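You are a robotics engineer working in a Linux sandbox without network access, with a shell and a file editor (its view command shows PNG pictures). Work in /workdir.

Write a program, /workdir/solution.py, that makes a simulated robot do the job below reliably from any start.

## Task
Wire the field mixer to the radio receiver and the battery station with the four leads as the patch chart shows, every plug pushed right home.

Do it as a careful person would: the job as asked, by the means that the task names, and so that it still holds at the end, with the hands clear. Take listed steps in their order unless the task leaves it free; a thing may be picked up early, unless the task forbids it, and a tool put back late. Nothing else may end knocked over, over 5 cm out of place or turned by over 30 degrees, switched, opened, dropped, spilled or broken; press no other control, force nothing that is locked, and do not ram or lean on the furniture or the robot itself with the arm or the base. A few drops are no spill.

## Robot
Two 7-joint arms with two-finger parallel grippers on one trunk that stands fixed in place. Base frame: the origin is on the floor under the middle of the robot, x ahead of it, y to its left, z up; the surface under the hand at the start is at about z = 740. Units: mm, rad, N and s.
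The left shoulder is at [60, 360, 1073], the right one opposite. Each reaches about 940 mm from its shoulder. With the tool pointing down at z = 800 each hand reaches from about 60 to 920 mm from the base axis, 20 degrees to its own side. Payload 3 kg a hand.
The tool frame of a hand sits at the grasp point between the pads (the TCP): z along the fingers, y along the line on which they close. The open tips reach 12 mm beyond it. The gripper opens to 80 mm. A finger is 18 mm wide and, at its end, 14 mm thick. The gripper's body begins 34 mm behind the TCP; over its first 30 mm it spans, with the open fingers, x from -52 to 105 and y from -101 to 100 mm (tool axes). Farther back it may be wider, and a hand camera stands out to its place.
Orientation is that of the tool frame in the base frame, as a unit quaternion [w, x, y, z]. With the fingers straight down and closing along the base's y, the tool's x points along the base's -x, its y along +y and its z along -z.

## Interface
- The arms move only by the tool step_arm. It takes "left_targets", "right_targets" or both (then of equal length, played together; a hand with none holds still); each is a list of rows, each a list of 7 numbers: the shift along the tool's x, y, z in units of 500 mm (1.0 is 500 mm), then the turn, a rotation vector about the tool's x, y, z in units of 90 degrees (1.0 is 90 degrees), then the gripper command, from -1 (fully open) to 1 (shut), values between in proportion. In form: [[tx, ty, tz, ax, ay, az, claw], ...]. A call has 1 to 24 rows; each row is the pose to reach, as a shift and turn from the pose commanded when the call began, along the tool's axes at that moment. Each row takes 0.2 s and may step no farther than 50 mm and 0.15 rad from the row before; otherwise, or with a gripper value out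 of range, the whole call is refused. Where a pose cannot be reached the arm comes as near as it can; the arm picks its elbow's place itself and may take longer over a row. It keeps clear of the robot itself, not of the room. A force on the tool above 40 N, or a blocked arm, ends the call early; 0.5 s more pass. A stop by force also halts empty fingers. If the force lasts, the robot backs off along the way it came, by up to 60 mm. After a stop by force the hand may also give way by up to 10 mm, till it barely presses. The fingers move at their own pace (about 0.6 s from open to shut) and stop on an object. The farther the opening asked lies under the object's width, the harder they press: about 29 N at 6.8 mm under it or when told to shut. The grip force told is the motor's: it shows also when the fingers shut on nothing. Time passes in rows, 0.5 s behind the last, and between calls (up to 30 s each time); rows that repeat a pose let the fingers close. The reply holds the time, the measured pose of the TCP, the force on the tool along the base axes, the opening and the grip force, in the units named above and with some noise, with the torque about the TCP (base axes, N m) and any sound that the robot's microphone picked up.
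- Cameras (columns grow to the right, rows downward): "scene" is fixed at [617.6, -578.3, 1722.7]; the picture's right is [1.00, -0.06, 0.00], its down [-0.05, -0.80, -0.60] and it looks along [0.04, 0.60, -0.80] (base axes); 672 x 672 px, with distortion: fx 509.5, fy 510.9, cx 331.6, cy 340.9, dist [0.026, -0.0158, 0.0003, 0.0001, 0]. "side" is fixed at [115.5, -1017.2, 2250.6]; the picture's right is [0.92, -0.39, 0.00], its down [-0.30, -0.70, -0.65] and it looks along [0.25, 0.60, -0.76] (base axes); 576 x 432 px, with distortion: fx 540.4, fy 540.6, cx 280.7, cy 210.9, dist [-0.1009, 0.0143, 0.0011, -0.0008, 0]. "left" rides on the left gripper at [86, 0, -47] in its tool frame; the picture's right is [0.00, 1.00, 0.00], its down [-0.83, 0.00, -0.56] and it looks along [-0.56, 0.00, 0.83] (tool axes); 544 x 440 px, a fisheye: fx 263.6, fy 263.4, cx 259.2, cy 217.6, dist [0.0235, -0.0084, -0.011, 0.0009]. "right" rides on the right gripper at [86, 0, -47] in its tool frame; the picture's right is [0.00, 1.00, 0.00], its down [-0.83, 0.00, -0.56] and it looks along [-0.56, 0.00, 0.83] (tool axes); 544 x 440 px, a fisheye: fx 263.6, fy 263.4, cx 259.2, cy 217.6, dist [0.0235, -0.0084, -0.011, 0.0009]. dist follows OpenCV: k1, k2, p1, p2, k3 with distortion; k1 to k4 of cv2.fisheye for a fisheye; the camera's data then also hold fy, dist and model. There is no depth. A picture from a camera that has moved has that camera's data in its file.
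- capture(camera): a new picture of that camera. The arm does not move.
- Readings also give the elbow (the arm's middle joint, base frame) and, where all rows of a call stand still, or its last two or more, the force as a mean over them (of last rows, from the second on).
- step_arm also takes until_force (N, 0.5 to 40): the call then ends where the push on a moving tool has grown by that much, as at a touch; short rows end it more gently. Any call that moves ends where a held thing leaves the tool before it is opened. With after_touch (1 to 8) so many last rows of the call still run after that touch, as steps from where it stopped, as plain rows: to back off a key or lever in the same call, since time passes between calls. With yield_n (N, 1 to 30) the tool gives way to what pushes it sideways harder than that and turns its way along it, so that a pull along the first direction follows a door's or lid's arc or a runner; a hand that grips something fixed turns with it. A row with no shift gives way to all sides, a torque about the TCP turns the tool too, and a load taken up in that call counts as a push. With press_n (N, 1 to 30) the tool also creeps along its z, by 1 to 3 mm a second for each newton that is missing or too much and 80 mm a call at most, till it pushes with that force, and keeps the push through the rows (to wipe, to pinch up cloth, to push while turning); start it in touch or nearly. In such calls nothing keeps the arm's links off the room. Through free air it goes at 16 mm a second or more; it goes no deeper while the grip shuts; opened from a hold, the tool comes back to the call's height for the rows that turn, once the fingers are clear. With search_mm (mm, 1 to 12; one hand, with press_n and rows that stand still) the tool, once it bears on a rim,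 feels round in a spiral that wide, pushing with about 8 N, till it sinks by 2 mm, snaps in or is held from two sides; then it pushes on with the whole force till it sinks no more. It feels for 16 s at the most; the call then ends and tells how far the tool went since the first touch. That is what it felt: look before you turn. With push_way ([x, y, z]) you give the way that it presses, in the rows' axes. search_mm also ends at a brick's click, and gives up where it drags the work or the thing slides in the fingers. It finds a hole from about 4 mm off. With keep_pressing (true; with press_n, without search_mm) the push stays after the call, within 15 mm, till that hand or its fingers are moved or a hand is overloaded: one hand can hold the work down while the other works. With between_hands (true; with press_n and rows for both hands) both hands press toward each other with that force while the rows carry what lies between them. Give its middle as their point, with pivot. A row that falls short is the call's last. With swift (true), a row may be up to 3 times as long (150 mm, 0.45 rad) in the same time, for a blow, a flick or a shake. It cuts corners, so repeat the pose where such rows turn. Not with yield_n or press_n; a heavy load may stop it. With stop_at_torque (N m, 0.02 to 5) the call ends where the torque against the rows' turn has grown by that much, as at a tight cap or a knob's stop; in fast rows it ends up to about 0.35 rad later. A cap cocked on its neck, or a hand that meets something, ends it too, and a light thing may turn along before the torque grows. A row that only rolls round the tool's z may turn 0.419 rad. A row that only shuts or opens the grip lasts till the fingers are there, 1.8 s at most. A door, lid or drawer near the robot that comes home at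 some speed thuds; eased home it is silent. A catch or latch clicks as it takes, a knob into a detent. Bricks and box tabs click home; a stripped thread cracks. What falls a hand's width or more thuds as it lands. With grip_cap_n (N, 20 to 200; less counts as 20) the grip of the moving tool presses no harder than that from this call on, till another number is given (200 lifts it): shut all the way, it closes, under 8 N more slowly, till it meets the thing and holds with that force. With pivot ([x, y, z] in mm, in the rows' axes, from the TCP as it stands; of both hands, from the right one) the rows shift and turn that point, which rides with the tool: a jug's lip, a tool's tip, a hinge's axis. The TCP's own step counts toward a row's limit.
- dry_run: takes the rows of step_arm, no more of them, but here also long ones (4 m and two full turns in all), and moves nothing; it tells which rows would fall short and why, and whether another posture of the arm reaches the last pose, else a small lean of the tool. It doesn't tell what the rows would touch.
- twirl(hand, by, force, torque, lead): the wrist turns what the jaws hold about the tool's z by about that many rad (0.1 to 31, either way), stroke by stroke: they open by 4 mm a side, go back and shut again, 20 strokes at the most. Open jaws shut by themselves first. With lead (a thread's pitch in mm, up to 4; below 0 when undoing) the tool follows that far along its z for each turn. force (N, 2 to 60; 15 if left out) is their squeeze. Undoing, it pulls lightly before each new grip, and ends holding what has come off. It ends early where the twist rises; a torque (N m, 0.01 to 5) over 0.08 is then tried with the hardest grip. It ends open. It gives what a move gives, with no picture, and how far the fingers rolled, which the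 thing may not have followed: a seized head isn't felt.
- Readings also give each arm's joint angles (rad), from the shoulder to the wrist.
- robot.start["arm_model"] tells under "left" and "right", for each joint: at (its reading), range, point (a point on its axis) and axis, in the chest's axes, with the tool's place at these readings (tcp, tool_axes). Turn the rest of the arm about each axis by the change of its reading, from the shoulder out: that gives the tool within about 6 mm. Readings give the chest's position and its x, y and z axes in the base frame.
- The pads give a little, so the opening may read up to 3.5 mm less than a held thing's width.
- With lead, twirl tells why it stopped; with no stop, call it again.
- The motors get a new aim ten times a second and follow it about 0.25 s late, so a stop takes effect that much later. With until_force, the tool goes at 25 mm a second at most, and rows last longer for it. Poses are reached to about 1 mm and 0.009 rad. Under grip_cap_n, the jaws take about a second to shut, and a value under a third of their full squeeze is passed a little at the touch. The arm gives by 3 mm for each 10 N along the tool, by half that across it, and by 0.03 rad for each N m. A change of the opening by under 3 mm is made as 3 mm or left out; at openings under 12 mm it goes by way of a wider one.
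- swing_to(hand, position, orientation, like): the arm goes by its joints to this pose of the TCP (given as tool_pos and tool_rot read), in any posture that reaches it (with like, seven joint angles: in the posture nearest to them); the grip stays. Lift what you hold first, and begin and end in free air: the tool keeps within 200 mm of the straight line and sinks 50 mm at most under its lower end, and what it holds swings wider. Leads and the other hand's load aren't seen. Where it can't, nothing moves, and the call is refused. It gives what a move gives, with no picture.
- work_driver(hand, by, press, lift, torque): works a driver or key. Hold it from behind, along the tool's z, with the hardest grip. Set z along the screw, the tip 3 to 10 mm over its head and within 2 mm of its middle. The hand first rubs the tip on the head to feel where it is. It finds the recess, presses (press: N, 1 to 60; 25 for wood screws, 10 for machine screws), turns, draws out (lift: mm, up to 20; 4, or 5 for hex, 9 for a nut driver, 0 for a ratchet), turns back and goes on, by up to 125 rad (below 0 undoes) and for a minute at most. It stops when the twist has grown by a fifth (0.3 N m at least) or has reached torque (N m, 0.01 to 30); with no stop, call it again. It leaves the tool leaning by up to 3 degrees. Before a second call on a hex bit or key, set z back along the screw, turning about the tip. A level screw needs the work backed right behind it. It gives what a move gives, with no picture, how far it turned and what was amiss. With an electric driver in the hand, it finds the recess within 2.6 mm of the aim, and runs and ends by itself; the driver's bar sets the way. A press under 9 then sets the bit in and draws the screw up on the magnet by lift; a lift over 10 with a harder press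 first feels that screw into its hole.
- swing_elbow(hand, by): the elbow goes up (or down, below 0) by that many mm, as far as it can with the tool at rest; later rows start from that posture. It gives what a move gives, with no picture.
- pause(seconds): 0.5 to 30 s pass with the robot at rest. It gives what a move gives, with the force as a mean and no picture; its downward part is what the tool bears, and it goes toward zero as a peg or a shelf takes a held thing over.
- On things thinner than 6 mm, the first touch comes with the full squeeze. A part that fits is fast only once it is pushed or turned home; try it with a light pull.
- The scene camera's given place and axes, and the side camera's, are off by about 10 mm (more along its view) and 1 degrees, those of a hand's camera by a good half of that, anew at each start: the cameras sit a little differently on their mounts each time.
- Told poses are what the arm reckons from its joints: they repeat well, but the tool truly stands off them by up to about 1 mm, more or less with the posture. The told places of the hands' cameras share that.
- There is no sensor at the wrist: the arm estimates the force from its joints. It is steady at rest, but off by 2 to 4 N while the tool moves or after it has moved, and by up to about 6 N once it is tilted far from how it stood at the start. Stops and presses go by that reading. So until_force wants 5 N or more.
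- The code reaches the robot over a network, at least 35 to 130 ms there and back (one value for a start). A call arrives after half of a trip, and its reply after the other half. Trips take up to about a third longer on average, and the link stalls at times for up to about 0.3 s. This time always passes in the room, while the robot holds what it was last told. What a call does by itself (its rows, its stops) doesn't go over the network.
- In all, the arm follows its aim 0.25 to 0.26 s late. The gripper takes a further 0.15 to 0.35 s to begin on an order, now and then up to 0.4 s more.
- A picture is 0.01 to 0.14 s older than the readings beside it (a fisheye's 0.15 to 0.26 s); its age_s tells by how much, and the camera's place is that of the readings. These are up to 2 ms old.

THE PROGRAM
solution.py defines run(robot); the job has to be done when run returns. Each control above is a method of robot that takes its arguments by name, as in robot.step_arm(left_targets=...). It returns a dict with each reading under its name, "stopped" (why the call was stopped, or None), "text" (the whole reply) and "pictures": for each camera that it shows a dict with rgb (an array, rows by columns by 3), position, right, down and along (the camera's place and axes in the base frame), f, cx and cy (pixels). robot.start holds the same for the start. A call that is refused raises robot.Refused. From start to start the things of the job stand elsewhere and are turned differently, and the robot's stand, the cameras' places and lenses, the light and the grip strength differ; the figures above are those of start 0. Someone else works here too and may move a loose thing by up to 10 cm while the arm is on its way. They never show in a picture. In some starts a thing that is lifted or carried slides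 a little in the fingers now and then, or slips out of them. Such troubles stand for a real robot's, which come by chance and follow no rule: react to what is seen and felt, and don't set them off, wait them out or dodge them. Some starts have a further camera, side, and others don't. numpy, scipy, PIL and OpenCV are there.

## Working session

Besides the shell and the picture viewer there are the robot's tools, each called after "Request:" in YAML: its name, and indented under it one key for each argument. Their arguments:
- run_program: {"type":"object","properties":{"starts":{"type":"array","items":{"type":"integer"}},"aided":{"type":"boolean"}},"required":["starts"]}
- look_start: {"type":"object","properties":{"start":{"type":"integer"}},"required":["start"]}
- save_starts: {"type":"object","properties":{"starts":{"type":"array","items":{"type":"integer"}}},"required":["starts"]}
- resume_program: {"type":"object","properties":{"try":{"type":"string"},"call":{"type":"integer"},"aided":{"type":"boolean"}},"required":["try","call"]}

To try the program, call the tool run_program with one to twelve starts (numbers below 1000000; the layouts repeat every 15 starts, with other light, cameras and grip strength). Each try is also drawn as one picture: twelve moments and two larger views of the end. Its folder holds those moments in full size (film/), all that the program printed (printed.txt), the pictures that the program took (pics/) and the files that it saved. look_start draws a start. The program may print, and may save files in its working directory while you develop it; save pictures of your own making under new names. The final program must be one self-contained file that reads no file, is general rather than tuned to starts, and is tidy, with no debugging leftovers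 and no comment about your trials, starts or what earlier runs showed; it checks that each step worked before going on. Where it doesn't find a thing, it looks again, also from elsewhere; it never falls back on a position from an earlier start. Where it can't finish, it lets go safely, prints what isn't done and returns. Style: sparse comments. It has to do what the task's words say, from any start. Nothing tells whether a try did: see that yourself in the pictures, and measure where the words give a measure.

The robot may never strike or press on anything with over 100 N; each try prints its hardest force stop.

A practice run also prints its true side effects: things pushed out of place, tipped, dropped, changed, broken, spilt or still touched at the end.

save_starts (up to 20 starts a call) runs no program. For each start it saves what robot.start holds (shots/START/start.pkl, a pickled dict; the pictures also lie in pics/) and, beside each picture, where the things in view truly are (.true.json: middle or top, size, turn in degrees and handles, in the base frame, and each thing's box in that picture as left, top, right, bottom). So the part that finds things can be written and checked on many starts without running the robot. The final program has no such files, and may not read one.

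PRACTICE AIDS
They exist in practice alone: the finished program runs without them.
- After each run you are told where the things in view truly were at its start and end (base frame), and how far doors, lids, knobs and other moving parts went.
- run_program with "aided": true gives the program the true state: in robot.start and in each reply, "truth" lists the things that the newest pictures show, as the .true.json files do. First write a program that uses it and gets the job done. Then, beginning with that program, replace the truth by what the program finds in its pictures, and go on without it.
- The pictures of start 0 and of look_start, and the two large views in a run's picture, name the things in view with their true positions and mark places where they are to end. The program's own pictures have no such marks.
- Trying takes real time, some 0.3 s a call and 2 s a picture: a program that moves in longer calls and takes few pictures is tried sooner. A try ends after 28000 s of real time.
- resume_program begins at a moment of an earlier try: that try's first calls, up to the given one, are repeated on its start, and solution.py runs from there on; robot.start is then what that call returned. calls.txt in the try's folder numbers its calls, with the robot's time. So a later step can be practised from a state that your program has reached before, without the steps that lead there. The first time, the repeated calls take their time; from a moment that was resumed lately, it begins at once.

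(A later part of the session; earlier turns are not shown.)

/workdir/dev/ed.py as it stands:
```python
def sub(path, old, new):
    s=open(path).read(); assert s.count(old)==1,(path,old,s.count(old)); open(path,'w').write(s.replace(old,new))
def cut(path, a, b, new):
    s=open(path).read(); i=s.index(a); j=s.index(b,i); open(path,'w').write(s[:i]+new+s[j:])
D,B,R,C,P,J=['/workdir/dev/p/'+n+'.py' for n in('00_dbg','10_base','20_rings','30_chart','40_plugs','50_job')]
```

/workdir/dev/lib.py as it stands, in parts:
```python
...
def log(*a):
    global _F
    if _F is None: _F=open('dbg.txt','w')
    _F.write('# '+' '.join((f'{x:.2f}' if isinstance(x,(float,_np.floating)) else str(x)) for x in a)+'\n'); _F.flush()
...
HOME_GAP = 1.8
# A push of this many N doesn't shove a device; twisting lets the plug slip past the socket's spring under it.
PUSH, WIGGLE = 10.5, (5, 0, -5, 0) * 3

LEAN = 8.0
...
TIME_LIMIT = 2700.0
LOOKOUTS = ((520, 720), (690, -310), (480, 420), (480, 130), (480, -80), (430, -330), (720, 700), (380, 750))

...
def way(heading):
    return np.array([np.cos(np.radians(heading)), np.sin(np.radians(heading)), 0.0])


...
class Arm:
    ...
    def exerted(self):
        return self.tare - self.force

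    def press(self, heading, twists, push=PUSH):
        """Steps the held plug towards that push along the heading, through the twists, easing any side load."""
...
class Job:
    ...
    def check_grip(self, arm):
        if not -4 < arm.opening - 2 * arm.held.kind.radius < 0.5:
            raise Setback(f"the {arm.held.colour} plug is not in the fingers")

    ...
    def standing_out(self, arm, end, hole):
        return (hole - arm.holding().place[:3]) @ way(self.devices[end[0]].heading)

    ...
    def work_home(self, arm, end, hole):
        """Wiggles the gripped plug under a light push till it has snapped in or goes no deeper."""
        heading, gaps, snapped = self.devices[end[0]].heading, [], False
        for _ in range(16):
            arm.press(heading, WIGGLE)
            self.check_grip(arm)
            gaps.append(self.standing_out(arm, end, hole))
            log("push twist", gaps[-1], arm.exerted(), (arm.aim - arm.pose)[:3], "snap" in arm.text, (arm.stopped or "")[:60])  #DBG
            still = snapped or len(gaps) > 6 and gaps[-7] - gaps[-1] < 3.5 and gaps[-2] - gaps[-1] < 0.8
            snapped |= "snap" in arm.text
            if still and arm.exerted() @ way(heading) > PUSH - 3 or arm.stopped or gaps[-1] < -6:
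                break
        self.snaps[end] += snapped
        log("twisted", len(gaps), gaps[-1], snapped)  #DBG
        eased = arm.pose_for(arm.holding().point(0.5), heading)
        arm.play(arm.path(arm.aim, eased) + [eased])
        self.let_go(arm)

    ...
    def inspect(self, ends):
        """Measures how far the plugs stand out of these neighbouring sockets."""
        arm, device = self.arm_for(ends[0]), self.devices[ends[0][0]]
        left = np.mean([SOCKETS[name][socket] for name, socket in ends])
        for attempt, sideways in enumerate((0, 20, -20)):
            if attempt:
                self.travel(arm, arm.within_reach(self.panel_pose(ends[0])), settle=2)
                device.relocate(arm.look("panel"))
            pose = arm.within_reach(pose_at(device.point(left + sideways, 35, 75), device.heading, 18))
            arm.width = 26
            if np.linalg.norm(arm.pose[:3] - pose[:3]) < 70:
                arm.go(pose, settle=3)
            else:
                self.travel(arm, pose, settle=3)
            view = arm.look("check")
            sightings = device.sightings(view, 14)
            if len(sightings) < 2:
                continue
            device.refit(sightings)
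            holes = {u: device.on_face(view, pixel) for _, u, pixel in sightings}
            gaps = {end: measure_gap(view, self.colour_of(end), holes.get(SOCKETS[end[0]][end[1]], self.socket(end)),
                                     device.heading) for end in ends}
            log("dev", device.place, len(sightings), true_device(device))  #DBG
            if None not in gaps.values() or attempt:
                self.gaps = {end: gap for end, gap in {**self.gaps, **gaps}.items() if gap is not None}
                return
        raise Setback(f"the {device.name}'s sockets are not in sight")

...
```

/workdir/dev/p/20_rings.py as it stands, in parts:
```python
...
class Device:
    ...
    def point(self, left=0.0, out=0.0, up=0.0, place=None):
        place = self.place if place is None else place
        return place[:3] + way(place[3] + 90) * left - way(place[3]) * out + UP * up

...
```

```bash
cd /workdir/dev; cp -r p old/p_ctx7; python - <<'E'
from ed import *
sub(J,'''        heading, gaps, snapped = self.devices[end[0]].heading, [], False
        for _ in range(16):
            arm.press(heading, WIGGLE)
            self.check_grip(arm)
            gaps.append(self.standing_out(arm, end, hole))
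''','''        heading, gaps, snapped, push = self.devices[end[0]].heading, [], False, PUSH + 1
        for _ in range(16):
            arm.press(heading, WIGGLE, PUSH if snapped else push)
            self.check_grip(arm)
            gaps.append(self.standing_out(arm, end, hole))
            if arm.exerted() @ way(heading) > 6.5:
                push = min(push + 0.8, FIRM_PUSH)
''')
sub(J,'''        """Wiggles the gripped plug under a light push till it has snapped in or goes no deeper."""''','''        """Wiggles the gripped plug under a growing push till it has snapped in or goes no deeper."""''')
sub(B,'''# A push of this many N doesn't shove a device; twisting lets the plug slip past the socket's spring under it.
PUSH, WIGGLE = 10.5, (5, 0, -5, 0) * 3
''','''# Twisting lets a plug slip past its socket's spring under a push (N) too light to shove the device.
PUSH, FIRM_PUSH, WIGGLE = 10.5, 15.5, (5, 0, -5, 0) * 3
''')
sub(J,'''        for attempt, sideways in enumerate((0, 20, -20)):
''','''        for attempt, (sideways, out, up) in enumerate(((0, 35, 75), (20, 50, 75), (-20, 45, 60))):
''')
sub(J,'''device.point(left + sideways, 35, 75), device.heading, 18))''','''device.point(left + sideways, out, up), device.heading, 18))''')
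E
grep -h "pic.*check" /workdir/runs/036_start*/dbg.txt | wc -l; python u.py 2>/dev/null | head; cat u.py
```

```text
160
import pickle,glob,cv2,numpy as np,sys
sys.path.insert(0,'/workdir/dev')
import lib
from lib import *
lib.log=lambda *a:print('#',*[(f'{x:.2f}' if isinstance(x,(float,np.floating)) else x) for x in a])
def load(run):
    a=str(run).split(':'); d=glob.glob(f'/workdir/runs/{int(a[0]):03d}_start{a[1] if a[1:] else "*"}')[0]; out=[]
    with open(d+'/log.pk','rb') as f:
        while True:
            try: out.append(pickle.load(f))
            except EOFError: break
    return out
def V(e,mount=None,white=None): return View(e['pic'],(e['mount'] if abs(e['mount'][2])>40 else e['mount']+[0,-44.3,-87.2,0,0,0]) if mount is None else mount,e.get('white',1.) if white is None else white,e['pose'])
def T(e,name): return [t for t in e['truth'] or [] if t['name']==name]
def sheet(ims,cols,path='/workdir/dev/a.png',labels=None):
    h=max(i.shape[0] for i in ims); w=max(i.shape[1] for i in ims); out=[]
    for k,i in enumerate(ims):
        i=np.clip(i,0,255).astype(np.uint8)
        if i.ndim==2: i=np.dstack([i]*3)
        o=np.zeros((h,w,3),np.uint8); o[:i.shape[0],:i.shape[1]]=i
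        if labels: cv2.putText(o,str(labels[k]),(4,16),0,.55,(0,255,0),1,cv2.LINE_AA)
        out.append(o)
    while len(out)%cols: out.append(out[0]*0)
    cv2.imwrite(path,np.vstack([np.hstack(out[k:k+cols]) for k in range(0,len(out),cols)])[:,:,::-1])
def pic(e,sc=1):
    im=e['pic']['rgb']
    if e['cam'] in('left','right'): im=im[::-1,::-1]
    k=sc*544/im.shape[1] if e['cam'] in('left','right') else sc*440/im.shape[0]
    return cv2.resize(im,None,fx=k,fy=k,interpolation=cv2.INTER_AREA if k<1 else cv2.INTER_CUBIC)
if __name__=='__main__':
    L=load(sys.argv[1]); sc=float(sys.argv[2]); cols=int(sys.argv[3]); ids=[]
    for a in sys.argv[4:]:
        if a.isdigit(): ids.append(int(a))
        elif '-' in a and a[0].isdigit(): ids+=range(int(a.split('-')[0]),min(len(L),int(a.split('-')[1])+1))
        else: ids+=[i for i,e in enumerate(L) if e['tag'].startswith(a)]
    sheet([pic(L[i],sc) for i in ids],cols,labels=[f"{i} {L[i]['tag']}" for i in ids])
```

```bash
cd /workdir/dev; python - <<'E'
from ed import *
sub(J,'''in enumerate(((0, 35, 75), (20, 50, 75), (-20, 45, 60))):''','''in enumerate(CHECK_SPOTS):''')
sub(B,'''LOOKOUTS = (''','''CHECK_SPOTS = ((0, 35, 75), (20, 50, 75), (-20, 45, 60))
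LOOKOUTS = (''')
E
cat > t_c.py <<'E'
CAP=dict(setbacks=9,time=1700)
_inspect_all=Job.inspect_all
def inspect_all(self):
    global CHECK_SPOTS
    keep=CHECK_SPOTS
    for k in (1,2,0):
        CHECK_SPOTS=keep[k:]+keep[:k]; log('spots',CHECK_SPOTS[0])
        _inspect_all(self)
Job.inspect_all=inspect_all
E
python build.py debug t_c.py
```

```text
(no output)
```

Request:
run_program:
  starts: [1014,2031,3042,4057,5061,6072,7088,8094,9103,10115,11126,12130]
  aided: false

```text
start 1014: the program ran to its end; ended at 931 s after 538 calls; force stops 0; side effects: none; picture: runs/038_start1014/film.png
truly, at the start (base frame, mm): red lead middle [663.0, 826.0, 743.0]; red plug middle [706.0, 700.0, 747.0], turned 26.0 degrees; red plug middle [743.0, 720.0, 747.0], turned 26.0 degrees; blue lead middle [525.0, 723.0, 743.0]; blue plug middle [498.0, 593.0, 747.0], turned -4.0 degrees; blue plug middle [540.0, 591.0, 747.0], turned -4.0 degrees; yellow lead middle [829.0, -405.0, 743.0]; yellow plug middle [841.0, -280.0, 746.0], turned 166.0 degrees; yellow plug middle [882.0, -291.0, 746.0], turned 166.0 degrees; white lead middle [759.0, -357.0, 743.0]; white plug middle [759.0, -234.0, 746.0], turned 171.0 degrees; white plug middle [801.0, -241.0, 746.0], turned 171.0 degrees; battery station middle [822.0, -18.0, 797.0], turned -89.0 degrees; work board middle [733.0, 230.0, 745.0], turned -89.0 degrees; field mixer middle [818.0, 232.0, 793.0], turned -89.0 degrees; radio receiver middle [814.0, 487.0, 826.0], turned -89.0 degrees
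truly, at the end (base frame, mm): red lead middle [659.0, 433.0, 779.0]; red plug middle [777.0, 533.0, 791.0], turned 92.0 degrees; red plug middle [766.0, 331.0, 791.0], turned 91.0 degrees; blue lead middle [654.0, 359.0, 768.0]; blue plug middle [767.0, 251.0, 791.0], turned -91.0 degrees; blue plug middle [772.0, 463.0, 791.0], turned 97.0 degrees; yellow lead middle [655.0, 93.0, 777.0]; yellow plug middle [763.0, 17.0, 791.0], turned 88.0 degrees; yellow plug middle [760.0, 171.0, 791.0], turned 91.0 degrees; white lead middle [658.0, 41.0, 777.0]; white plug middle [761.0, -53.0, 791.0], turned 83.0 degrees; white plug middle [758.0, 131.0, 791.0], turned 91.0 degrees

start 2031: the program ran to its end; ended at 965 s after 570 calls; force stops 1, the hardest at 40 N; side effects: none; picture: runs/038_start2031/film.png
truly, at the start (base frame, mm): red lead middle [683.0, 864.0, 743.0]; red plug middle [692.0, 737.0, 747.0], turned 11.0 degrees; red plug middle [733.0, 736.0, 747.0], turned 17.0 degrees; blue lead middle [619.0, 870.0, 743.0]; blue plug middle [602.0, 738.0, 747.0], turned 0.0 degrees; blue plug middle [644.0, 740.0, 747.0], turned 2.0 degrees; yellow lead middle [823.0, -394.0, 743.0]; yellow plug middle [864.0, -276.0, 746.0], turned 153.0 degrees; yellow plug middle [901.0, -296.0, 746.0], turned 153.0 degrees; white lead middle [660.0, -417.0, 743.0]; white plug middle [658.0, -294.0, 746.0], turned 172.0 degrees; white plug middle [699.0, -301.0, 746.0], turned 172.0 degrees; battery station middle [730.0, -24.0, 797.0], turned -89.0 degrees; work board middle [642.0, 225.0, 745.0], turned -89.0 degrees; radio receiver middle [724.0, 481.0, 826.0], turned -89.0 degrees; field mixer middle [727.0, 226.0, 793.0], turned -89.0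 degrees
truly, at the end (base frame, mm): red lead middle [557.0, 418.0, 782.0]; red plug middle [673.0, 519.0, 791.0], turned 93.0 degrees; red plug middle [675.0, 326.0, 791.0], turned 90.0 degrees; blue lead middle [563.0, 341.0, 771.0]; blue plug middle [674.0, 449.0, 791.0], turned 101.0 degrees; blue plug middle [676.0, 246.0, 791.0], turned 90.0 degrees; yellow lead middle [571.0, 106.0, 780.0]; yellow plug middle [670.0, 10.0, 791.0], turned -88.0 degrees; yellow plug middle [668.0, 166.0, 791.0], turned 90.0 degrees; white lead middle [570.0, 58.0, 770.0]; white plug middle [669.0, -60.0, 791.0], turned -29.0 degrees; white plug middle [667.0, 126.0, 791.0], turned 90.0 degrees; radio receiver middle [728.0, 481.0, 826.0], turned -89.0 degrees
Setback: the yellow plug has slid in the fingers.

start 3042: the program ran to its end; ended at 874 s after 526 calls; force stops 1, the hardest at 40 N; side effects: none; picture: runs/038_start3042/film.png
truly, at the start (base frame, mm): red lead middle [686.0, 911.0, 743.0]; red plug middle [712.0, 781.0, 747.0], turned 18.0 degrees; red plug middle [751.0, 795.0, 747.0], turned 19.0 degrees; blue lead middle [520.0, 888.0, 743.0]; blue plug middle [506.0, 756.0, 747.0], turned 2.0 degrees; blue plug middle [548.0, 758.0, 747.0], turned 2.0 degrees; yellow lead middle [710.0, -303.0, 744.0]; yellow plug middle [763.0, -177.0, 746.0], turned 150.0 degrees; yellow plug middle [804.0, -233.0, 746.0], turned 172.0 degrees; white lead middle [696.0, -296.0, 745.0]; white plug middle [665.0, -178.0, 746.0], turned -173.0 degrees; white plug middle [702.0, -174.0, 746.0], turned -134.0 degrees; battery station middle [726.0, 39.0, 797.0], turned -91.0 degrees; radio receiver middle [736.0, 544.0, 826.0], turned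 -91.0 degrees; work board middle [646.0, 291.0, 745.0], turned -91.0 degrees
truly, at the end (base frame, mm): red lead middle [568.0, 487.0, 780.0]; red plug middle [688.0, 586.0, 791.0], turned 90.0 degrees; red plug middle [681.0, 389.0, 791.0], turned 89.0 degrees; blue lead middle [571.0, 410.0, 770.0]; blue plug middle [686.0, 516.0, 791.0], turned 95.0 degrees; blue plug middle [681.0, 309.0, 791.0], turned 89.0 degrees; yellow lead middle [564.0, 153.0, 777.0]; yellow plug middle [672.0, 229.0, 791.0], turned -90.0 degrees; yellow plug middle [668.0, 76.0, 791.0], turned -98.0 degrees; white lead middle [563.0, 103.0, 777.0]; white plug middle [664.0, 6.0, 791.0], turned 84.0 degrees; white plug middle [670.0, 189.0, 791.0], turned 90.0 degrees; radio receiver middle [741.0, 544.0, 826.0], turned -92.0 degrees

start 4057: the program ran to its end; ended at 914 s after 549 calls; force stops 1, the hardest at 40 N; side effects: none; picture: runs/038_start4057/film.png
truly, at the start (base frame, mm): red lead middle [640.0, 894.0, 743.0]; red plug middle [693.0, 773.0, 747.0], turned 31.0 degrees; red plug middle [729.0, 795.0, 747.0], turned 31.0 degrees; blue lead middle [487.0, 882.0, 743.0]; blue plug middle [488.0, 749.0, 747.0], turned 8.0 degrees; blue plug middle [530.0, 756.0, 747.0], turned 8.0 degrees; yellow lead middle [863.0, -340.0, 743.0]; yellow plug middle [816.0, -225.0, 746.0], turned -166.0 degrees; yellow plug middle [857.0, -216.0, 746.0], turned -166.0 degrees; white lead middle [719.0, -339.0, 743.0]; white plug middle [672.0, -225.0, 746.0], turned -167.0 degrees; white plug middle [713.0, -216.0, 746.0], turned -167.0 degrees; battery station middle [768.0, -5.0, 797.0], turned -89.0 degrees
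truly, at the end (base frame, mm): red lead middle [592.0, 434.0, 773.0]; red plug middle [706.0, 539.0, 791.0], turned 95.0 degrees; red plug middle [709.0, 344.0, 791.0], turned 91.0 degrees; blue lead middle [606.0, 365.0, 768.0]; blue plug middle [707.0, 469.0, 791.0], turned -89.0 degrees; blue plug middle [711.0, 264.0, 791.0], turned 91.0 degrees; yellow lead middle [601.0, 106.0, 776.0]; yellow plug middle [708.0, 30.0, 791.0], turned 88.0 degrees; yellow plug middle [705.0, 184.0, 791.0], turned 91.0 degrees; white lead middle [606.0, 72.0, 781.0]; white plug middle [707.0, -40.0, 791.0], turned -79.0 degrees; white plug middle [703.0, 144.0, 791.0], turned 91.0 degrees; radio receiver middle [760.0, 500.0, 826.0], turned -89.0 degrees
Setback: the blue plug has slid in the fingers.

start 5061: the program ran to its end; ended at 945 s after 581 calls; force stops 0; side effects: none; picture: runs/038_start5061/film.png
truly, at the start (base frame, mm): red lead middle [683.0, 863.0, 743.0]; red plug middle [692.0, 736.0, 747.0], turned 11.0 degrees; red plug middle [733.0, 736.0, 747.0], turned 17.0 degrees; blue lead middle [619.0, 870.0, 743.0]; blue plug middle [602.0, 738.0, 747.0], turned 0.0 degrees; blue plug middle [644.0, 740.0, 747.0], turned 2.0 degrees; yellow lead middle [823.0, -394.0, 743.0]; yellow plug middle [864.0, -276.0, 746.0], turned 153.0 degrees; yellow plug middle [901.0, -297.0, 746.0], turned 153.0 degrees; white lead middle [660.0, -417.0, 743.0]; white plug middle [658.0, -294.0, 746.0], turned 172.0 degrees; white plug middle [699.0, -301.0, 746.0], turned 172.0 degrees; battery station middle [730.0, -24.0, 797.0], turned -89.0 degrees; field mixer middle [727.0, 226.0, 793.0], turned -89.0 degrees
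truly, at the end (base frame, mm): red lead middle [557.0, 419.0, 780.0]; red plug middle [673.0, 520.0, 791.0], turned 96.0 degrees; red plug middle [675.0, 326.0, 791.0], turned 91.0 degrees; blue lead middle [562.0, 342.0, 770.0]; blue plug middle [674.0, 450.0, 791.0], turned 106.0 degrees; blue plug middle [675.0, 246.0, 791.0], turned 90.0 degrees; yellow lead middle [564.0, 106.0, 780.0]; yellow plug middle [670.0, 10.0, 791.0], turned -89.0 degrees; yellow plug middle [668.0, 166.0, 791.0], turned 90.0 degrees; white lead middle [558.0, 28.0, 768.0]; white plug middle [666.0, 125.0, 791.0], turned -88.0 degrees; white plug middle [669.0, -60.0, 791.0], turned 81.0 degrees; radio receiver middle [728.0, 481.0, 826.0], turned -89.0 degrees
Setback: the white plug has slid in the fingers.
Setback: the yellow plug has slid in the fingers.

start 6072: the program ran to its end; ended at 864 s after 535 calls; force stops 0; side effects: none; picture: runs/038_start6072/film.png
truly, at the start (base frame, mm): red lead middle [686.0, 911.0, 743.0]; red plug middle [712.0, 781.0, 747.0], turned 18.0 degrees; red plug middle [751.0, 795.0, 747.0], turned 19.0 degrees; blue lead middle [520.0, 888.0, 743.0]; blue plug middle [506.0, 756.0, 747.0], turned 2.0 degrees; blue plug middle [548.0, 758.0, 747.0], turned 2.0 degrees; yellow lead middle [710.0, -303.0, 744.0]; yellow plug middle [763.0, -177.0, 746.0], turned 150.0 degrees; yellow plug middle [804.0, -233.0, 746.0], turned 172.0 degrees; white lead middle [696.0, -296.0, 745.0]; white plug middle [665.0, -178.0, 746.0], turned -173.0 degrees; white plug middle [702.0, -174.0, 746.0], turned -134.0 degrees; battery station middle [726.0, 39.0, 797.0], turned -91.0 degrees; work board middle [646.0, 291.0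, 745.0], turned -91.0 degrees; field mixer middle [731.0, 289.0, 793.0], turned -91.0 degrees
truly, at the end (base frame, mm): red lead middle [567.0, 485.0, 780.0]; red plug middle [686.0, 585.0, 791.0], turned 101.0 degrees; red plug middle [681.0, 388.0, 791.0], turned 90.0 degrees; blue lead middle [571.0, 408.0, 770.0]; blue plug middle [685.0, 515.0, 791.0], turned 97.0 degrees; blue plug middle [681.0, 308.0, 791.0], turned 90.0 degrees; yellow lead middle [565.0, 155.0, 776.0]; yellow plug middle [668.0, 76.0, 791.0], turned 87.0 degrees; yellow plug middle [674.0, 228.0, 791.0], turned 91.0 degrees; white lead middle [565.0, 104.0, 777.0]; white plug middle [664.0, 6.0, 791.0], turned 85.0 degrees; white plug middle [672.0, 188.0, 791.0], turned 91.0 degrees; radio receiver middle [739.0, 544.0, 826.0], turned -91.0 degrees

start 7088: the program ran to its end; ended at 830 s after 511 calls; force stops 0; side effects: none; picture: runs/038_start7088/film.png
truly, at the start (base frame, mm): red lead middle [725.0, 810.0, 743.0]; red plug middle [749.0, 680.0, 747.0], turned 18.0 degrees; red plug middle [788.0, 694.0, 747.0], turned 18.0 degrees; blue lead middle [543.0, 807.0, 743.0]; blue plug middle [492.0, 685.0, 747.0], turned -15.0 degrees; blue plug middle [532.0, 675.0, 747.0], turned -15.0 degrees; yellow lead middle [823.0, -402.0, 743.0]; yellow plug middle [804.0, -279.0, 746.0], turned -180.0 degrees; yellow plug middle [846.0, -280.0, 746.0], turned -180.0 degrees; white lead middle [676.0, -396.0, 743.0]; white plug middle [710.0, -278.0, 746.0], turned 155.0 degrees; white plug middle [747.0, -296.0, 746.0], turned 155.0 degrees; work board middle [718.0, 197.0, 745.0], turned -92.0 degrees; battery station middle [795.0, -55.0,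 797.0], turned -92.0 degrees
truly, at the end (base frame, mm): red lead middle [641.0, 395.0, 782.0]; red plug middle [761.0, 492.0, 791.0], turned 104.0 degrees; red plug middle [754.0, 296.0, 791.0], turned 88.0 degrees; blue lead middle [643.0, 319.0, 771.0]; blue plug middle [758.0, 422.0, 791.0], turned 95.0 degrees; blue plug middle [751.0, 216.0, 791.0], turned 88.0 degrees; yellow lead middle [633.0, 63.0, 776.0]; yellow plug middle [736.0, -18.0, 791.0], turned 84.0 degrees; yellow plug middle [741.0, 136.0, 791.0], turned 88.0 degrees; white lead middle [634.0, 11.0, 777.0]; white plug middle [732.0, -88.0, 791.0], turned 81.0 degrees; white plug middle [737.0, 96.0, 791.0], turned 89.0 degrees

start 8094: the program ran to its end; ended at 829 s after 518 calls; force stops 1, the hardest at 40 N; side effects: none; picture: runs/038_start8094/film.png
truly, at the start (base frame, mm): red lead middle [663.0, 826.0, 743.0]; red plug middle [706.0, 700.0, 747.0], turned 26.0 degrees; red plug middle [743.0, 720.0, 747.0], turned 26.0 degrees; blue lead middle [525.0, 723.0, 743.0]; blue plug middle [498.0, 593.0, 747.0], turned -4.0 degrees; blue plug middle [540.0, 591.0, 747.0], turned -4.0 degrees; yellow lead middle [829.0, -405.0, 743.0]; yellow plug middle [841.0, -280.0, 746.0], turned 166.0 degrees; yellow plug middle [882.0, -291.0, 746.0], turned 166.0 degrees; white lead middle [759.0, -357.0, 743.0]; white plug middle [759.0, -234.0, 746.0], turned 171.0 degrees; white plug middle [801.0, -241.0, 746.0], turned 171.0 degrees; battery station middle [822.0, -18.0, 797.0], turned -89.0 degrees; field mixer middle [818.0, 232.0, 793.0], turned -89.0 degrees; work board middle [733.0, 230.0, 745.0], turned -89.0 degrees; radio receiver middle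 [814.0, 487.0, 826.0], turned -89.0 degrees
truly, at the end (base frame, mm): red lead middle [648.0, 422.0, 776.0]; red plug middle [763.0, 526.0, 791.0], turned 104.0 degrees; red plug middle [765.0, 331.0, 791.0], turned 91.0 degrees; blue lead middle [648.0, 355.0, 768.0]; blue plug middle [766.0, 251.0, 791.0], turned -91.0 degrees; blue plug middle [764.0, 456.0, 791.0], turned 101.0 degrees; yellow lead middle [655.0, 92.0, 776.0]; yellow plug middle [762.0, 16.0, 791.0], turned 89.0 degrees; yellow plug middle [760.0, 170.0, 791.0], turned 91.0 degrees; white lead middle [659.0, 38.0, 777.0]; white plug middle [761.0, -54.0, 791.0], turned 85.0 degrees; white plug middle [758.0, 130.0, 791.0], turned 91.0 degrees
truly, parts that move: lens case lid turns from 0 (shut) to 100 (open) degrees: 100 at the start, 100 to 100 on the way, 100 at the end

start 9103: the program ran to its end; ended at 870 s after 521 calls; force stops 0; side effects: none; picture: runs/038_start9103/film.png
truly, at the start (base frame, mm): red lead middle [697.0, 894.0, 743.0]; red plug middle [705.0, 761.0, 747.0], turned 11.0 degrees; red plug middle [746.0, 771.0, 747.0], turned 11.0 degrees; blue lead middle [505.0, 904.0, 743.0]; blue plug middle [548.0, 778.0, 747.0], turned 26.0 degrees; blue plug middle [585.0, 798.0, 747.0], turned 27.0 degrees; yellow lead middle [798.0, -331.0, 743.0]; yellow plug middle [782.0, -207.0, 746.0], turned 179.0 degrees; yellow plug middle [824.0, -209.0, 746.0], turned 179.0 degrees; white lead middle [702.0, -361.0, 743.0]; white plug middle [686.0, -239.0, 746.0], turned 178.0 degrees; white plug middle [728.0, -241.0, 746.0], turned 178.0 degrees; battery station middle [770.0, 27.0, 797.0], turned -88.0 degrees; work board middle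 [675.0, 273.0, 745.0], turned -88.0 degrees; field mixer middle [760.0, 276.0, 793.0], turned -88.0 degrees
truly, at the end (base frame, mm): red lead middle [584.0, 464.0, 780.0]; red plug middle [697.0, 569.0, 791.0], turned 101.0 degrees; red plug middle [704.0, 374.0, 791.0], turned 92.0 degrees; blue lead middle [591.0, 388.0, 770.0]; blue plug middle [699.0, 499.0, 791.0], turned 99.0 degrees; blue plug middle [707.0, 294.0, 791.0], turned 92.0 degrees; yellow lead middle [601.0, 132.0, 776.0]; yellow plug middle [710.0, 59.0, 791.0], turned 89.0 degrees; yellow plug middle [703.0, 214.0, 791.0], turned 92.0 degrees; white lead middle [606.0, 79.0, 777.0]; white plug middle [710.0, -11.0, 791.0], turned 75.0 degrees; white plug middle [702.0, 174.0, 791.0], turned 93.0 degrees; radio receiver middle [752.0, 531.0, 826.0], turned -88.0 degrees

start 10115: the program ran to its end; ended at 882 s after 519 calls; force stops 0; side effects: none; picture: runs/038_start10115/film.png
truly, at the start (base frame, mm): red lead middle [628.0, 865.0, 743.0]; red plug middle [624.0, 732.0, 747.0], turned 6.0 degrees; red plug middle [665.0, 738.0, 747.0], turned 6.0 degrees; blue lead middle [360.0, 817.0, 743.0]; blue plug middle [412.0, 694.0, 747.0], turned 31.0 degrees; blue plug middle [447.0, 717.0, 747.0], turned 31.0 degrees; yellow lead middle [804.0, -308.0, 744.0]; yellow plug middle [820.0, -188.0, 746.0], turned 163.0 degrees; yellow plug middle [862.0, -193.0, 746.0], turned 162.0 degrees; white lead middle [748.0, -323.0, 743.0]; white plug middle [730.0, -197.0, 746.0], turned 2.0 degrees; white plug middle [772.0, -206.0, 746.0], turned -1.0 degrees; work board middle [656.0, 267.0, 745.0], turned -93.0 degrees; radio receiver middle [755.0,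 517.0, 826.0], turned -93.0 degrees; field mixer middle [741.0, 262.0, 793.0], turned -93.0 degrees
truly, at the end (base frame, mm): red lead middle [585.0, 464.0, 776.0]; red plug middle [707.0, 560.0, 791.0], turned 95.0 degrees; red plug middle [695.0, 365.0, 791.0], turned 87.0 degrees; blue lead middle [580.0, 398.0, 768.0]; blue plug middle [690.0, 286.0, 791.0], turned -95.0 degrees; blue plug middle [703.0, 490.0, 791.0], turned 97.0 degrees; yellow lead middle [569.0, 134.0, 776.0]; yellow plug middle [669.0, 51.0, 791.0], turned 84.0 degrees; yellow plug middle [678.0, 206.0, 791.0], turned 87.0 degrees; white lead middle [568.0, 82.0, 777.0]; white plug middle [663.0, -19.0, 791.0], turned 82.0 degrees; white plug middle [673.0, 166.0, 791.0], turned 87.0 degrees; radio receiver middle [759.0, 517.0, 826.0], turned -94.0 degrees

start 11126: the program ran to its end; ended at 845 s after 498 calls; force stops 2, the hardest at 40 N; side effects: none; picture: runs/038_start11126/film.png
truly, at the start (base frame, mm): red lead middle [694.0, 873.0, 743.0]; red plug middle [701.0, 740.0, 747.0], turned 11.0 degrees; red plug middle [742.0, 749.0, 747.0], turned 11.0 degrees; blue lead middle [423.0, 761.0, 743.0]; blue plug middle [416.0, 628.0, 747.0], turned 4.0 degrees; blue plug middle [457.0, 632.0, 747.0], turned 4.0 degrees; yellow lead middle [813.0, -392.0, 743.0]; yellow plug middle [785.0, -270.0, 746.0], turned -175.0 degrees; yellow plug middle [826.0, -268.0, 746.0], turned -175.0 degrees; white lead middle [725.0, -397.0, 743.0]; white plug middle [652.0, -299.0, 746.0], turned -153.0 degrees; white plug middle [690.0, -280.0, 746.0], turned -153.0 degrees; battery station middle [747.0, -23.0, 797.0], turned -90.0 degrees; work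 board middle [661.0, 227.0, 745.0], turned -90.0 degrees; radio receiver middle [746.0, 482.0, 826.0], turned -90.0 degrees; field mixer middle [746.0, 227.0, 793.0], turned -90.0 degrees
truly, at the end (base frame, mm): red lead middle [579.0, 419.0, 777.0]; red plug middle [695.0, 522.0, 791.0], turned 92.0 degrees; red plug middle [694.0, 327.0, 791.0], turned 89.0 degrees; blue lead middle [577.0, 353.0, 769.0]; blue plug middle [695.0, 247.0, 791.0], turned -90.0 degrees; blue plug middle [695.0, 452.0, 791.0], turned 105.0 degrees; yellow lead middle [585.0, 113.0, 781.0]; yellow plug middle [687.0, 12.0, 791.0], turned -90.0 degrees; yellow plug middle [687.0, 167.0, 791.0], turned 90.0 degrees; white lead middle [577.0, 40.0, 773.0]; white plug middle [685.0, -58.0, 791.0], turned 80.0 degrees; white plug middle [684.0, 127.0, 791.0], turned 95.0 degrees; radio receiver middle [749.0, 482.0, 826.0], turned -90.0 degrees

start 12130: the program ran to its end; ended at 901 s after 527 calls; force stops 0; side effects: none; picture: runs/038_start12130/film.png
truly, at the start (base frame, mm): red lead middle [646.0, 878.0, 743.0]; red plug middle [675.0, 749.0, 747.0], turned 20.0 degrees; red plug middle [714.0, 765.0, 747.0], turned 21.0 degrees; blue lead middle [576.0, 767.0, 743.0]; blue plug middle [489.0, 666.0, 747.0], turned -33.0 degrees; blue plug middle [525.0, 644.0, 747.0], turned -33.0 degrees; yellow lead middle [872.0, -298.0, 743.0]; yellow plug middle [799.0, -197.0, 746.0], turned -152.0 degrees; yellow plug middle [837.0, -179.0, 746.0], turned -152.0 degrees; white lead middle [746.0, -304.0, 743.0]; white plug middle [708.0, -188.0, 746.0], turned -171.0 degrees; white plug middle [750.0, -182.0, 746.0], turned -171.0 degrees;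 battery station middle [805.0, 21.0, 797.0], turned -91.0 degrees; work board middle [723.0, 272.0, 745.0], turned -91.0 degrees
truly, at the end (base frame, mm): red lead middle [643.0, 468.0, 782.0]; red plug middle [762.0, 568.0, 791.0], turned 93.0 degrees; red plug middle [758.0, 372.0, 791.0], turned 89.0 degrees; blue lead middle [647.0, 392.0, 771.0]; blue plug middle [760.0, 498.0, 791.0], turned 94.0 degrees; blue plug middle [757.0, 292.0, 791.0], turned 89.0 degrees; yellow lead middle [642.0, 136.0, 776.0]; yellow plug middle [746.0, 56.0, 791.0], turned 87.0 degrees; yellow plug middle [748.0, 212.0, 791.0], turned 89.0 degrees; white lead middle [644.0, 83.0, 777.0]; white plug middle [743.0, -13.0, 791.0], turned 79.0 degrees; white plug middle [745.0, 172.0, 791.0], turned 90.0 degrees
```

```bash
cd /workdir; for d in runs/038_start*; do echo "== $d"; awk '/# spots/{printf "\n  %s%s%s: ",$3,$4,$5; on=1} on&&/^# gap/{printf "%s/%s ",$4,$6} on&&/^# dev/{n=$0; sub(/.*\] /,"",n)} on&&/pic.*panel/{printf "RETRY "} END{print ""}' $d/dbg.txt | tail -n +2; grep -E "^# twisted" $d/dbg.txt | awk '{printf "%s%s ",$3,($5=="True"?"*":"")} END{print ""}'; done
```

```text
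== runs/038_start10115
  (20,50,75): 0.10/0.97 0.11/1.00 0.07/1.00 0.07/0.94 0.37/0.88 -0.05/0.91 0.10/0.97 -0.84/0.79 
  (-20,45,60): 0.08/1.00 -0.08/0.97 -0.01/0.97 0.14/1.00 0.27/0.94 0.21/0.94 0.21/0.94 0.01/0.91 
  (0,35,75): -0.15/0.94 -0.17/0.94 -0.06/0.94 0.16/1.00 0.31/0.94 0.32/0.97 -0.01/0.88 0.04/0.94 
4* 5* 5* 4* 7* 8* 9* 8* 
== runs/038_start1014
  (20,50,75): 0.02/0.88 -0.01/0.88 0.18/0.94 -0.07/0.97 -0.02/0.88 -0.82/0.79 -0.73/0.82 -0.78/0.74 
  (-20,45,60): -0.30/0.88 -0.10/0.91 -0.26/0.91 0.10/0.91 0.23/0.85 -0.29/0.88 -0.51/0.94 -1.11/0.79 
  (0,35,75): -0.20/0.97 0.26/0.97 0.00/0.91 0.22/1.00 0.12/0.85 -0.51/0.79 0.54/0.79 -0.57/0.82 
4* 4* 5* 6* 9* 8* 11 10* 6* 
== runs/038_start11126
  (20,50,75): -0.22/0.97 -0.01/0.94 0.33/0.94 -0.21/0.97 -0.20/0.91 -0.25/0.88 -0.18/0.94 -0.67/0.79 
  (-20,45,60): -0.38/0.91 -0.06/0.91 -0.67/0.85 0.16/0.97 -0.46/0.85 -0.10/1.00 -0.19/0.94 -0.85/0.76 
  (0,35,75): -0.05/0.91 0.05/0.97 0.67/0.94 0.15/0.91 -0.02/0.82 -0.22/0.85 0.04/0.91 -0.56/0.76 
5* 4* 4* 4* 7* 8* 8* 8* 
== runs/038_start12130
  (20,50,75): -0.00/0.97 0.22/0.97 0.58/1.00 0.99/0.94 0.36/0.91 -0.10/0.74 0.02/0.88 -0.59/0.74 
  (-20,45,60): 0.04/0.91 0.24/0.94 0.81/0.91 0.38/0.91 0.04/0.85 -0.55/0.82 -0.15/0.88 -0.91/0.82 
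  (0,35,75): 0.06/0.94 0.22/1.00 0.64/0.97 0.36/1.00 0.63/0.88 0.27/0.91 0.06/0.88 -0.25/0.79 
5* 4* 5* 6* 14* 10* 8* 9* 
== runs/038_start2031
  (20,50,75): -0.04/1.00 0.26/0.97 0.96/0.94 0.41/0.97 0.23/0.91 -0.46/0.71 0.38/0.91 -0.10/0.82 
  (-20,45,60): -0.14/0.91 0.28/1.00 0.38/0.94 0.47/1.00 -0.08/0.94 -0.56/0.79 0.21/0.94 -0.31/0.79 
  (0,35,75): 0.01/0.97 0.19/1.00 0.70/1.00 0.40/0.97 0.22/0.94 0.05/0.82 0.38/0.94 0.23/0.79 
4* 4* 4* 4* 7* 9* 7* 10* 
== runs/038_start3042
  (20,50,75): -0.13/0.97 0.79/0.94 0.31/0.94 -0.30/0.88 0.39/0.91 -0.37/0.85 0.00/0.91 -0.86/0.79 
  (-20,45,60): -0.27/0.94 -0.07/0.97 0.18/0.91 0.13/1.00 0.40/0.88 -0.55/0.85 0.16/0.88 -1.10/0.79 
  (0,35,75): 0.12/1.00 -0.06/0.94 0.40/0.97 0.14/0.97 0.41/0.91 0.01/0.85 0.21/0.82 -0.36/0.82 
6* 4* 4* 9* 8* 8* 8* 8* 
== runs/038_start4057
  (20,50,75): -0.16/1.00 0.37/0.97 0.19/1.00 0.13/1.00 0.25/0.91 -1.03/0.85 0.09/0.91 -0.30/0.88 
  (-20,45,60): 0.10/1.00 -0.04/0.97 0.16/1.00 0.17/1.00 -0.01/0.94 -0.62/0.94 0.02/0.88 -0.38/0.82 
  (0,35,75): -0.08/1.00 0.00/1.00 0.21/1.00 0.19/0.97 0.24/0.94 -0.39/0.97 0.15/0.94 -0.08/0.82 
3* 3* 5* 5* 7* 8* 8* 8* 
== runs/038_start5061
  (20,50,75): -0.18/1.00 0.11/1.00 -0.03/1.00 0.13/1.00 -0.25/0.97 -0.07/0.94 0.35/0.82 -0.66/0.74 
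  (-20,45,60): -0.07/1.00 -0.01/1.00 -0.10/1.00 0.09/1.00 -0.20/0.94 0.06/1.00 -0.25/0.91 -0.73/0.79 
  (0,35,75): 0.03/1.00 0.02/1.00 -0.07/1.00 0.14/1.00 0.01/0.91 -0.05/0.85 0.21/0.88 -0.30/0.74 
4* 4* 5* 4* 8* 8* 9* 8* 
== runs/038_start6072
  (20,50,75): 0.52/1.00 0.20/1.00 0.60/0.97 0.35/1.00 0.44/0.88 0.22/0.82 0.11/0.91 -0.34/0.76 
  (-20,45,60): 0.02/0.88 0.30/0.97 0.30/0.97 0.48/0.94 0.19/0.91 0.41/0.91 0.03/0.94 -0.69/0.82 
  (0,35,75): 0.20/0.97 0.15/0.91 0.31/1.00 0.34/0.91 0.46/0.88 0.06/0.82 0.22/0.94 -0.16/0.94 
4* 6* 5* 3* 9* 9* 8* 7* 
== runs/038_start7088
  (20,50,75): -0.11/0.94 0.13/0.97 -0.09/0.97 0.01/0.97 0.66/0.85 -0.34/0.94 0.62/0.88 0.07/0.88 
  (-20,45,60): 0.11/0.97 0.16/1.00 -0.15/0.97 0.02/0.97 0.18/0.94 -0.07/0.94 0.22/0.94 0.16/0.85 
  (0,35,75): 0.19/0.91 -0.08/0.94 0.01/1.00 0.10/1.00 0.42/0.91 0.11/0.88 0.51/0.85 0.08/0.79 
3* 4* 4* 4* 6* 8* 7* 8* 
== runs/038_start8094
  (20,50,75): 0.30/0.85 -0.14/0.97 0.16/0.85 0.24/0.91 0.20/0.82 0.04/0.85 -0.25/0.88 -0.86/0.76 
  (-20,45,60): -0.52/0.79 0.16/0.97 -0.22/0.91 0.35/0.94 0.41/0.82 -0.39/0.65 -0.14/0.85 -0.79/0.79 
  (0,35,75): 0.10/0.88 0.14/0.94 0.01/0.82 0.25/0.94 0.58/0.82 0.33/0.82 0.29/0.94 -0.08/0.94 
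5* 4* 4* 5* 8* 8* 10* 10* 
== runs/038_start9103
  (20,50,75): -0.21/0.97 -0.02/1.00 -0.02/1.00 0.15/1.00 0.31/0.94 -0.16/0.82 0.45/0.85 -0.87/0.74 
  (-20,45,60): -0.08/1.00 -0.13/0.97 -0.16/1.00 0.10/1.00 0.45/0.94 0.44/1.00 0.21/0.91 0.11/0.88 
  (0,35,75): -0.24/1.00 -0.03/1.00 -0.09/1.00 0.02/1.00 0.38/0.97 0.41/0.88 0.30/0.85 -0.10/0.88 
4* 4* 6* 5* 9* 9* 8* 9* 
```

```bash
cd /workdir; grep -hE "^# (held |SETBACK)" runs/038_start{2031,4057,5061}/dbg.txt | cut -c1-150; grep -c "no longer\|wide search" runs/038_start*/dbg.txt; grep -h "^# closer" runs/038_start*/dbg.txt | grep -c True
```

```text
# held [21.81  0.24 -6.24  0.15  2.54] share 0.88 rise 1.44 tilt 1.54 10.70 []
# held [22.08  0.12 -7.99 -0.38  1.82] share 0.88 rise 0.76 tilt 0.82 10.40 []
# held [21.9   0.18 -5.07  0.16  8.39] share 0.94 rise 4.80 tilt 7.39 10.40 []
# SETBACK the yellow plug has slid in the fingers
# held [21.57  0.18 -8.78  0.14 -3.86] share 0.94 rise -1.49 tilt -4.86 10.70 []
# held [22.74  0.27 -6.18  0.    5.47] share 0.81 rise 3.19 tilt 4.47 10.40 []
# held [22.1   0.28 -6.13 -0.08  4.98] share 0.94 rise 2.71 tilt 3.98 12.50 []
# held [22.04  0.33 -6.98 -0.1   1.91] share 0.94 rise 1.26 tilt 0.91 12.50 []
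# held [21.73  0.31 -6.98  0.19  3.84] share 0.94 rise 2.66 tilt 2.84 12.50 []
# held [21.5   0.31 -7.54 -0.02  1.38] share 1.00 rise 0.12 tilt 0.38 12.50 []
# held [21.17  0.33 -7.52  0.09  5.53] share 0.88 rise 1.48 tilt 4.53 10.70 []
# held [21.69 -0.14 -7.09 -0.48  1.97] share 0.88 rise 1.69 tilt 0.97 10.70 []
# held [ 21.56   0.33 -10.28   0.16   1.53] share 1.00 rise -1.67 tilt 0.53 10.40 []
# held [22.27  0.03 -7.95 -0.04  0.39] share 0.94 rise 0.38 tilt -0.61 10.70 []
# held [21.42  0.06 -5.24  0.1   8.11] share 0.94 rise 5.93 tilt 7.11 12.60 []
# SETBACK the blue plug has slid in the fingers
# held [21.88 -0.07 -7.57 -0.39 -4.  ] share 0.94 rise -2.33 tilt -5.00 12.60 []
# held [21.79 -0.05 -6.61 -0.34  1.12] share 1.00 rise 0.91 tilt 0.12 12.90 []
# held [21.32 -0.02 -6.75 -0.14  1.41] share 1.00 rise 1.13 tilt 0.41 12.60 []
# held [21.95 -0.09 -7.38 -0.53  0.57] share 1.00 rise -0.64 tilt -0.43 12.60 []
# held [21.24  0.05 -4.58 -0.07 12.55] share 0.88 rise 5.53 tilt 11.55 10.10 []
# SETBACK the white plug has slid in the fingers
# held [22.35  0.05 -7.45 -0.14  1.53] share 0.88 rise -0.05 tilt 0.53 10.50 []
# held [22.52  0.1  -7.28 -0.12  0.67] share 0.88 rise 0.97 tilt -0.33 10.50 []
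# held [22.1   0.07 -5.34  0.07  9.1 ] share 0.81 rise 4.91 tilt 8.10 10.10 []
# SETBACK the yellow plug has slid in the fingers
# held [21.77  0.06 -8.25 -0.18 -3.72] share 0.94 rise -1.02 tilt -4.72 10.50 []
# held [ 21.79   0.02 -10.49  -0.27  -1.95] share 0.94 rise -1.93 tilt -2.95 10.10 []
# held [21.74  0.2  -5.5  -0.01  5.19] share 0.94 rise 4.24 tilt 4.19 12.50 []
# held [21.76 -0.08 -6.94 -0.62  1.26] share 1.00 rise 0.85 tilt 0.26 12.50 []
# held [22.13  0.22 -6.81 -0.01  3.59] share 1.00 rise 2.90 tilt 2.59 12.50 []
# held [21.47  0.04 -7.15 -0.4   0.92] share 1.00 rise 0.56 tilt -0.08 12.50 []
runs/038_start10115/dbg.txt:0
runs/038_start1014/dbg.txt:0
runs/038_start11126/dbg.txt:0
runs/038_start12130/dbg.txt:0
runs/038_start2031/dbg.txt:0
runs/038_start3042/dbg.txt:0
runs/038_start4057/dbg.txt:0
runs/038_start5061/dbg.txt:0
runs/038_start6072/dbg.txt:0
runs/038_start7088/dbg.txt:0
runs/038_start8094/dbg.txt:0
runs/038_start9103/dbg.txt:0
0
```

```bash
cd /workdir; grep -E "^# (=====|dev |twisted|gap )" runs/038_start1014/dbg.txt | cut -c1-110 | sed -n 20,62p; awk '/===== advance \[\(.receiver., .A.\)\]/{on=1} on&&/push twist/{print}' runs/038_start1014/dbg.txt | head -22 | cut -c1-120
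```

```text
# dev [774.74 -18.46 790.33   0.68] 2 []
# ===== advance [('mixer', 'TC')] call 199
# ===== advance [('mixer', 'TC')] call 218
# dev [769.16 232.12 790.89   0.77] 5 []
# twisted 6 -3.32 True
# ===== advance [('mixer', 'TC')] call 256
# gap yellow 0.26 share 0.85 true []
# dev [769.8  231.69 791.24   1.03] 6 []
# ===== advance [('receiver', 'B')] call 258
# dev [764.06 491.45 790.55   0.89] 2 []
# twisted 9 -3.97 True
# ===== advance [('receiver', 'B')] call 309
# gap blue -0.26 share 0.94 true []
# dev [765.38 491.3  790.86   1.03] 2 []
# ===== advance [('mixer', 'IN 3')] call 311
# dev [769.65 231.36 790.7    0.69] 5 []
# twisted 8 -3.05 True
# ===== advance [('mixer', 'IN 3')] call 355
# gap blue 0.12 share 0.91 true []
# dev [770.67 231.95 790.91   1.04] 6 []
# ===== advance [('receiver', 'A')] call 357
# dev [764.93 491.44 790.47   1.04] 2 []
# twisted 11 -8.00 False
# ===== advance [('receiver', 'A')] call 410
# gap red 10.85 share 0.94 true []
# dev [776.29 496.1  790.52  -1.59] 2 []
# twisted 10 -5.43 True
# ===== advance [('receiver', 'A')] call 430
# gap red 0.10 share 0.91 true []
# dev [778.68 498.23 790.41  -3.41] 2 []
# ===== advance [('mixer', 'IN 1')] call 432
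# dev [771.17 231.61 790.01   0.85] 5 []
# twisted 6 -2.67 True
# ===== advance [('mixer', 'IN 1')] call 472
# gap red 0.16 share 0.91 true []
# dev [772.09 231.75 790.69   0.81] 5 []
# ===== inspect_all [] call 474
# gap red 0.02 share 0.88 true []
# gap blue -0.01 share 0.88 true []
# dev [778.98 498.27 790.84  -3.73] 2 []
# gap red 0.18 share 0.94 true []
# gap blue -0.07 share 0.97 true []
# dev [771.94 232.1  790.5    0.77] 6 []
# push twist 8.67 [ 5.9 -1.3 -0.2] [ 0.8  -0.59 -0.02] False 
# push twist 7.43 [ 6.9 -1.3  0.5] [ 1.2  -0.76 -0.1 ] False 
# push twist 6.31 [ 6.7 -0.2 -0.9] [ 1.65 -1.32  0.15] False 
# push twist 4.70 [ 7.  -2.6 -1.2] [ 1.88 -1.79  0.15] False 
# push twist 3.19 [ 5.3 -2.4  1.3] [ 2.35 -2.31  0.45] False 
# push twist 1.21 [10.5 -2.8 -4.1] [ 2.81 -2.07  0.34] False 
# push twist -0.39 [ 8.7 -1.2  0.7] [ 2.42 -1.86  0.97] False 
# push twist -2.11 [ 5.6 -1.6  1.7] [ 2.66 -1.61  1.01] False 
# push twist -4.60 [13.2 -3.  -2.7] [ 2.66 -2.03  0.66] False 
# push twist -5.61 [ 6.8 -2.1  1.1] [ 2.32 -1.51  1.17] False 
# push twist -8.00 [ 8.6 -0.6 -0.4] [ 2.41 -1.74  0.81] False 
# push twist 9.74 [4.5 2.  0.1] [ 1.36 -0.3  -0.28] False 
# push twist 8.51 [ 5.1  0.4 -0.6] [ 2.17 -0.64  0.11] False 
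# push twist 5.74 [2.7 2.1 0.1] [ 1.2  -0.99  0.11] False 
# push twist 2.82 [ 2.5 -0.1  0.9] [ 0.8  -0.76  0.21] False 
# push twist 0.02 [3.3 0.3 1.1] [ 0.5  -0.83 -0.09] False 
# push twist -2.28 [ 4.5 -0.6  0.6] [ 0.54 -0.79 -0.29] True 
# push twist -3.18 [ 7.1 -0.2  0.3] [ 1.35 -1.14 -0.49] False 
# push twist -3.94 [ 6.1 -1.3  0.3] [ 1.52 -1.57 -0.39] False 
# push twist -4.65 [ 6.5 -1.9  2.1] [ 2.07 -1.76 -0.1 ] False 
# push twist -5.43 [ 9.  -0.5 -0.4] [ 2.41 -2.02 -0.33] False 
# push twist 9.22 [2.9 0.3 1.4] [ 1.46 -0.57  0.52] False 
```

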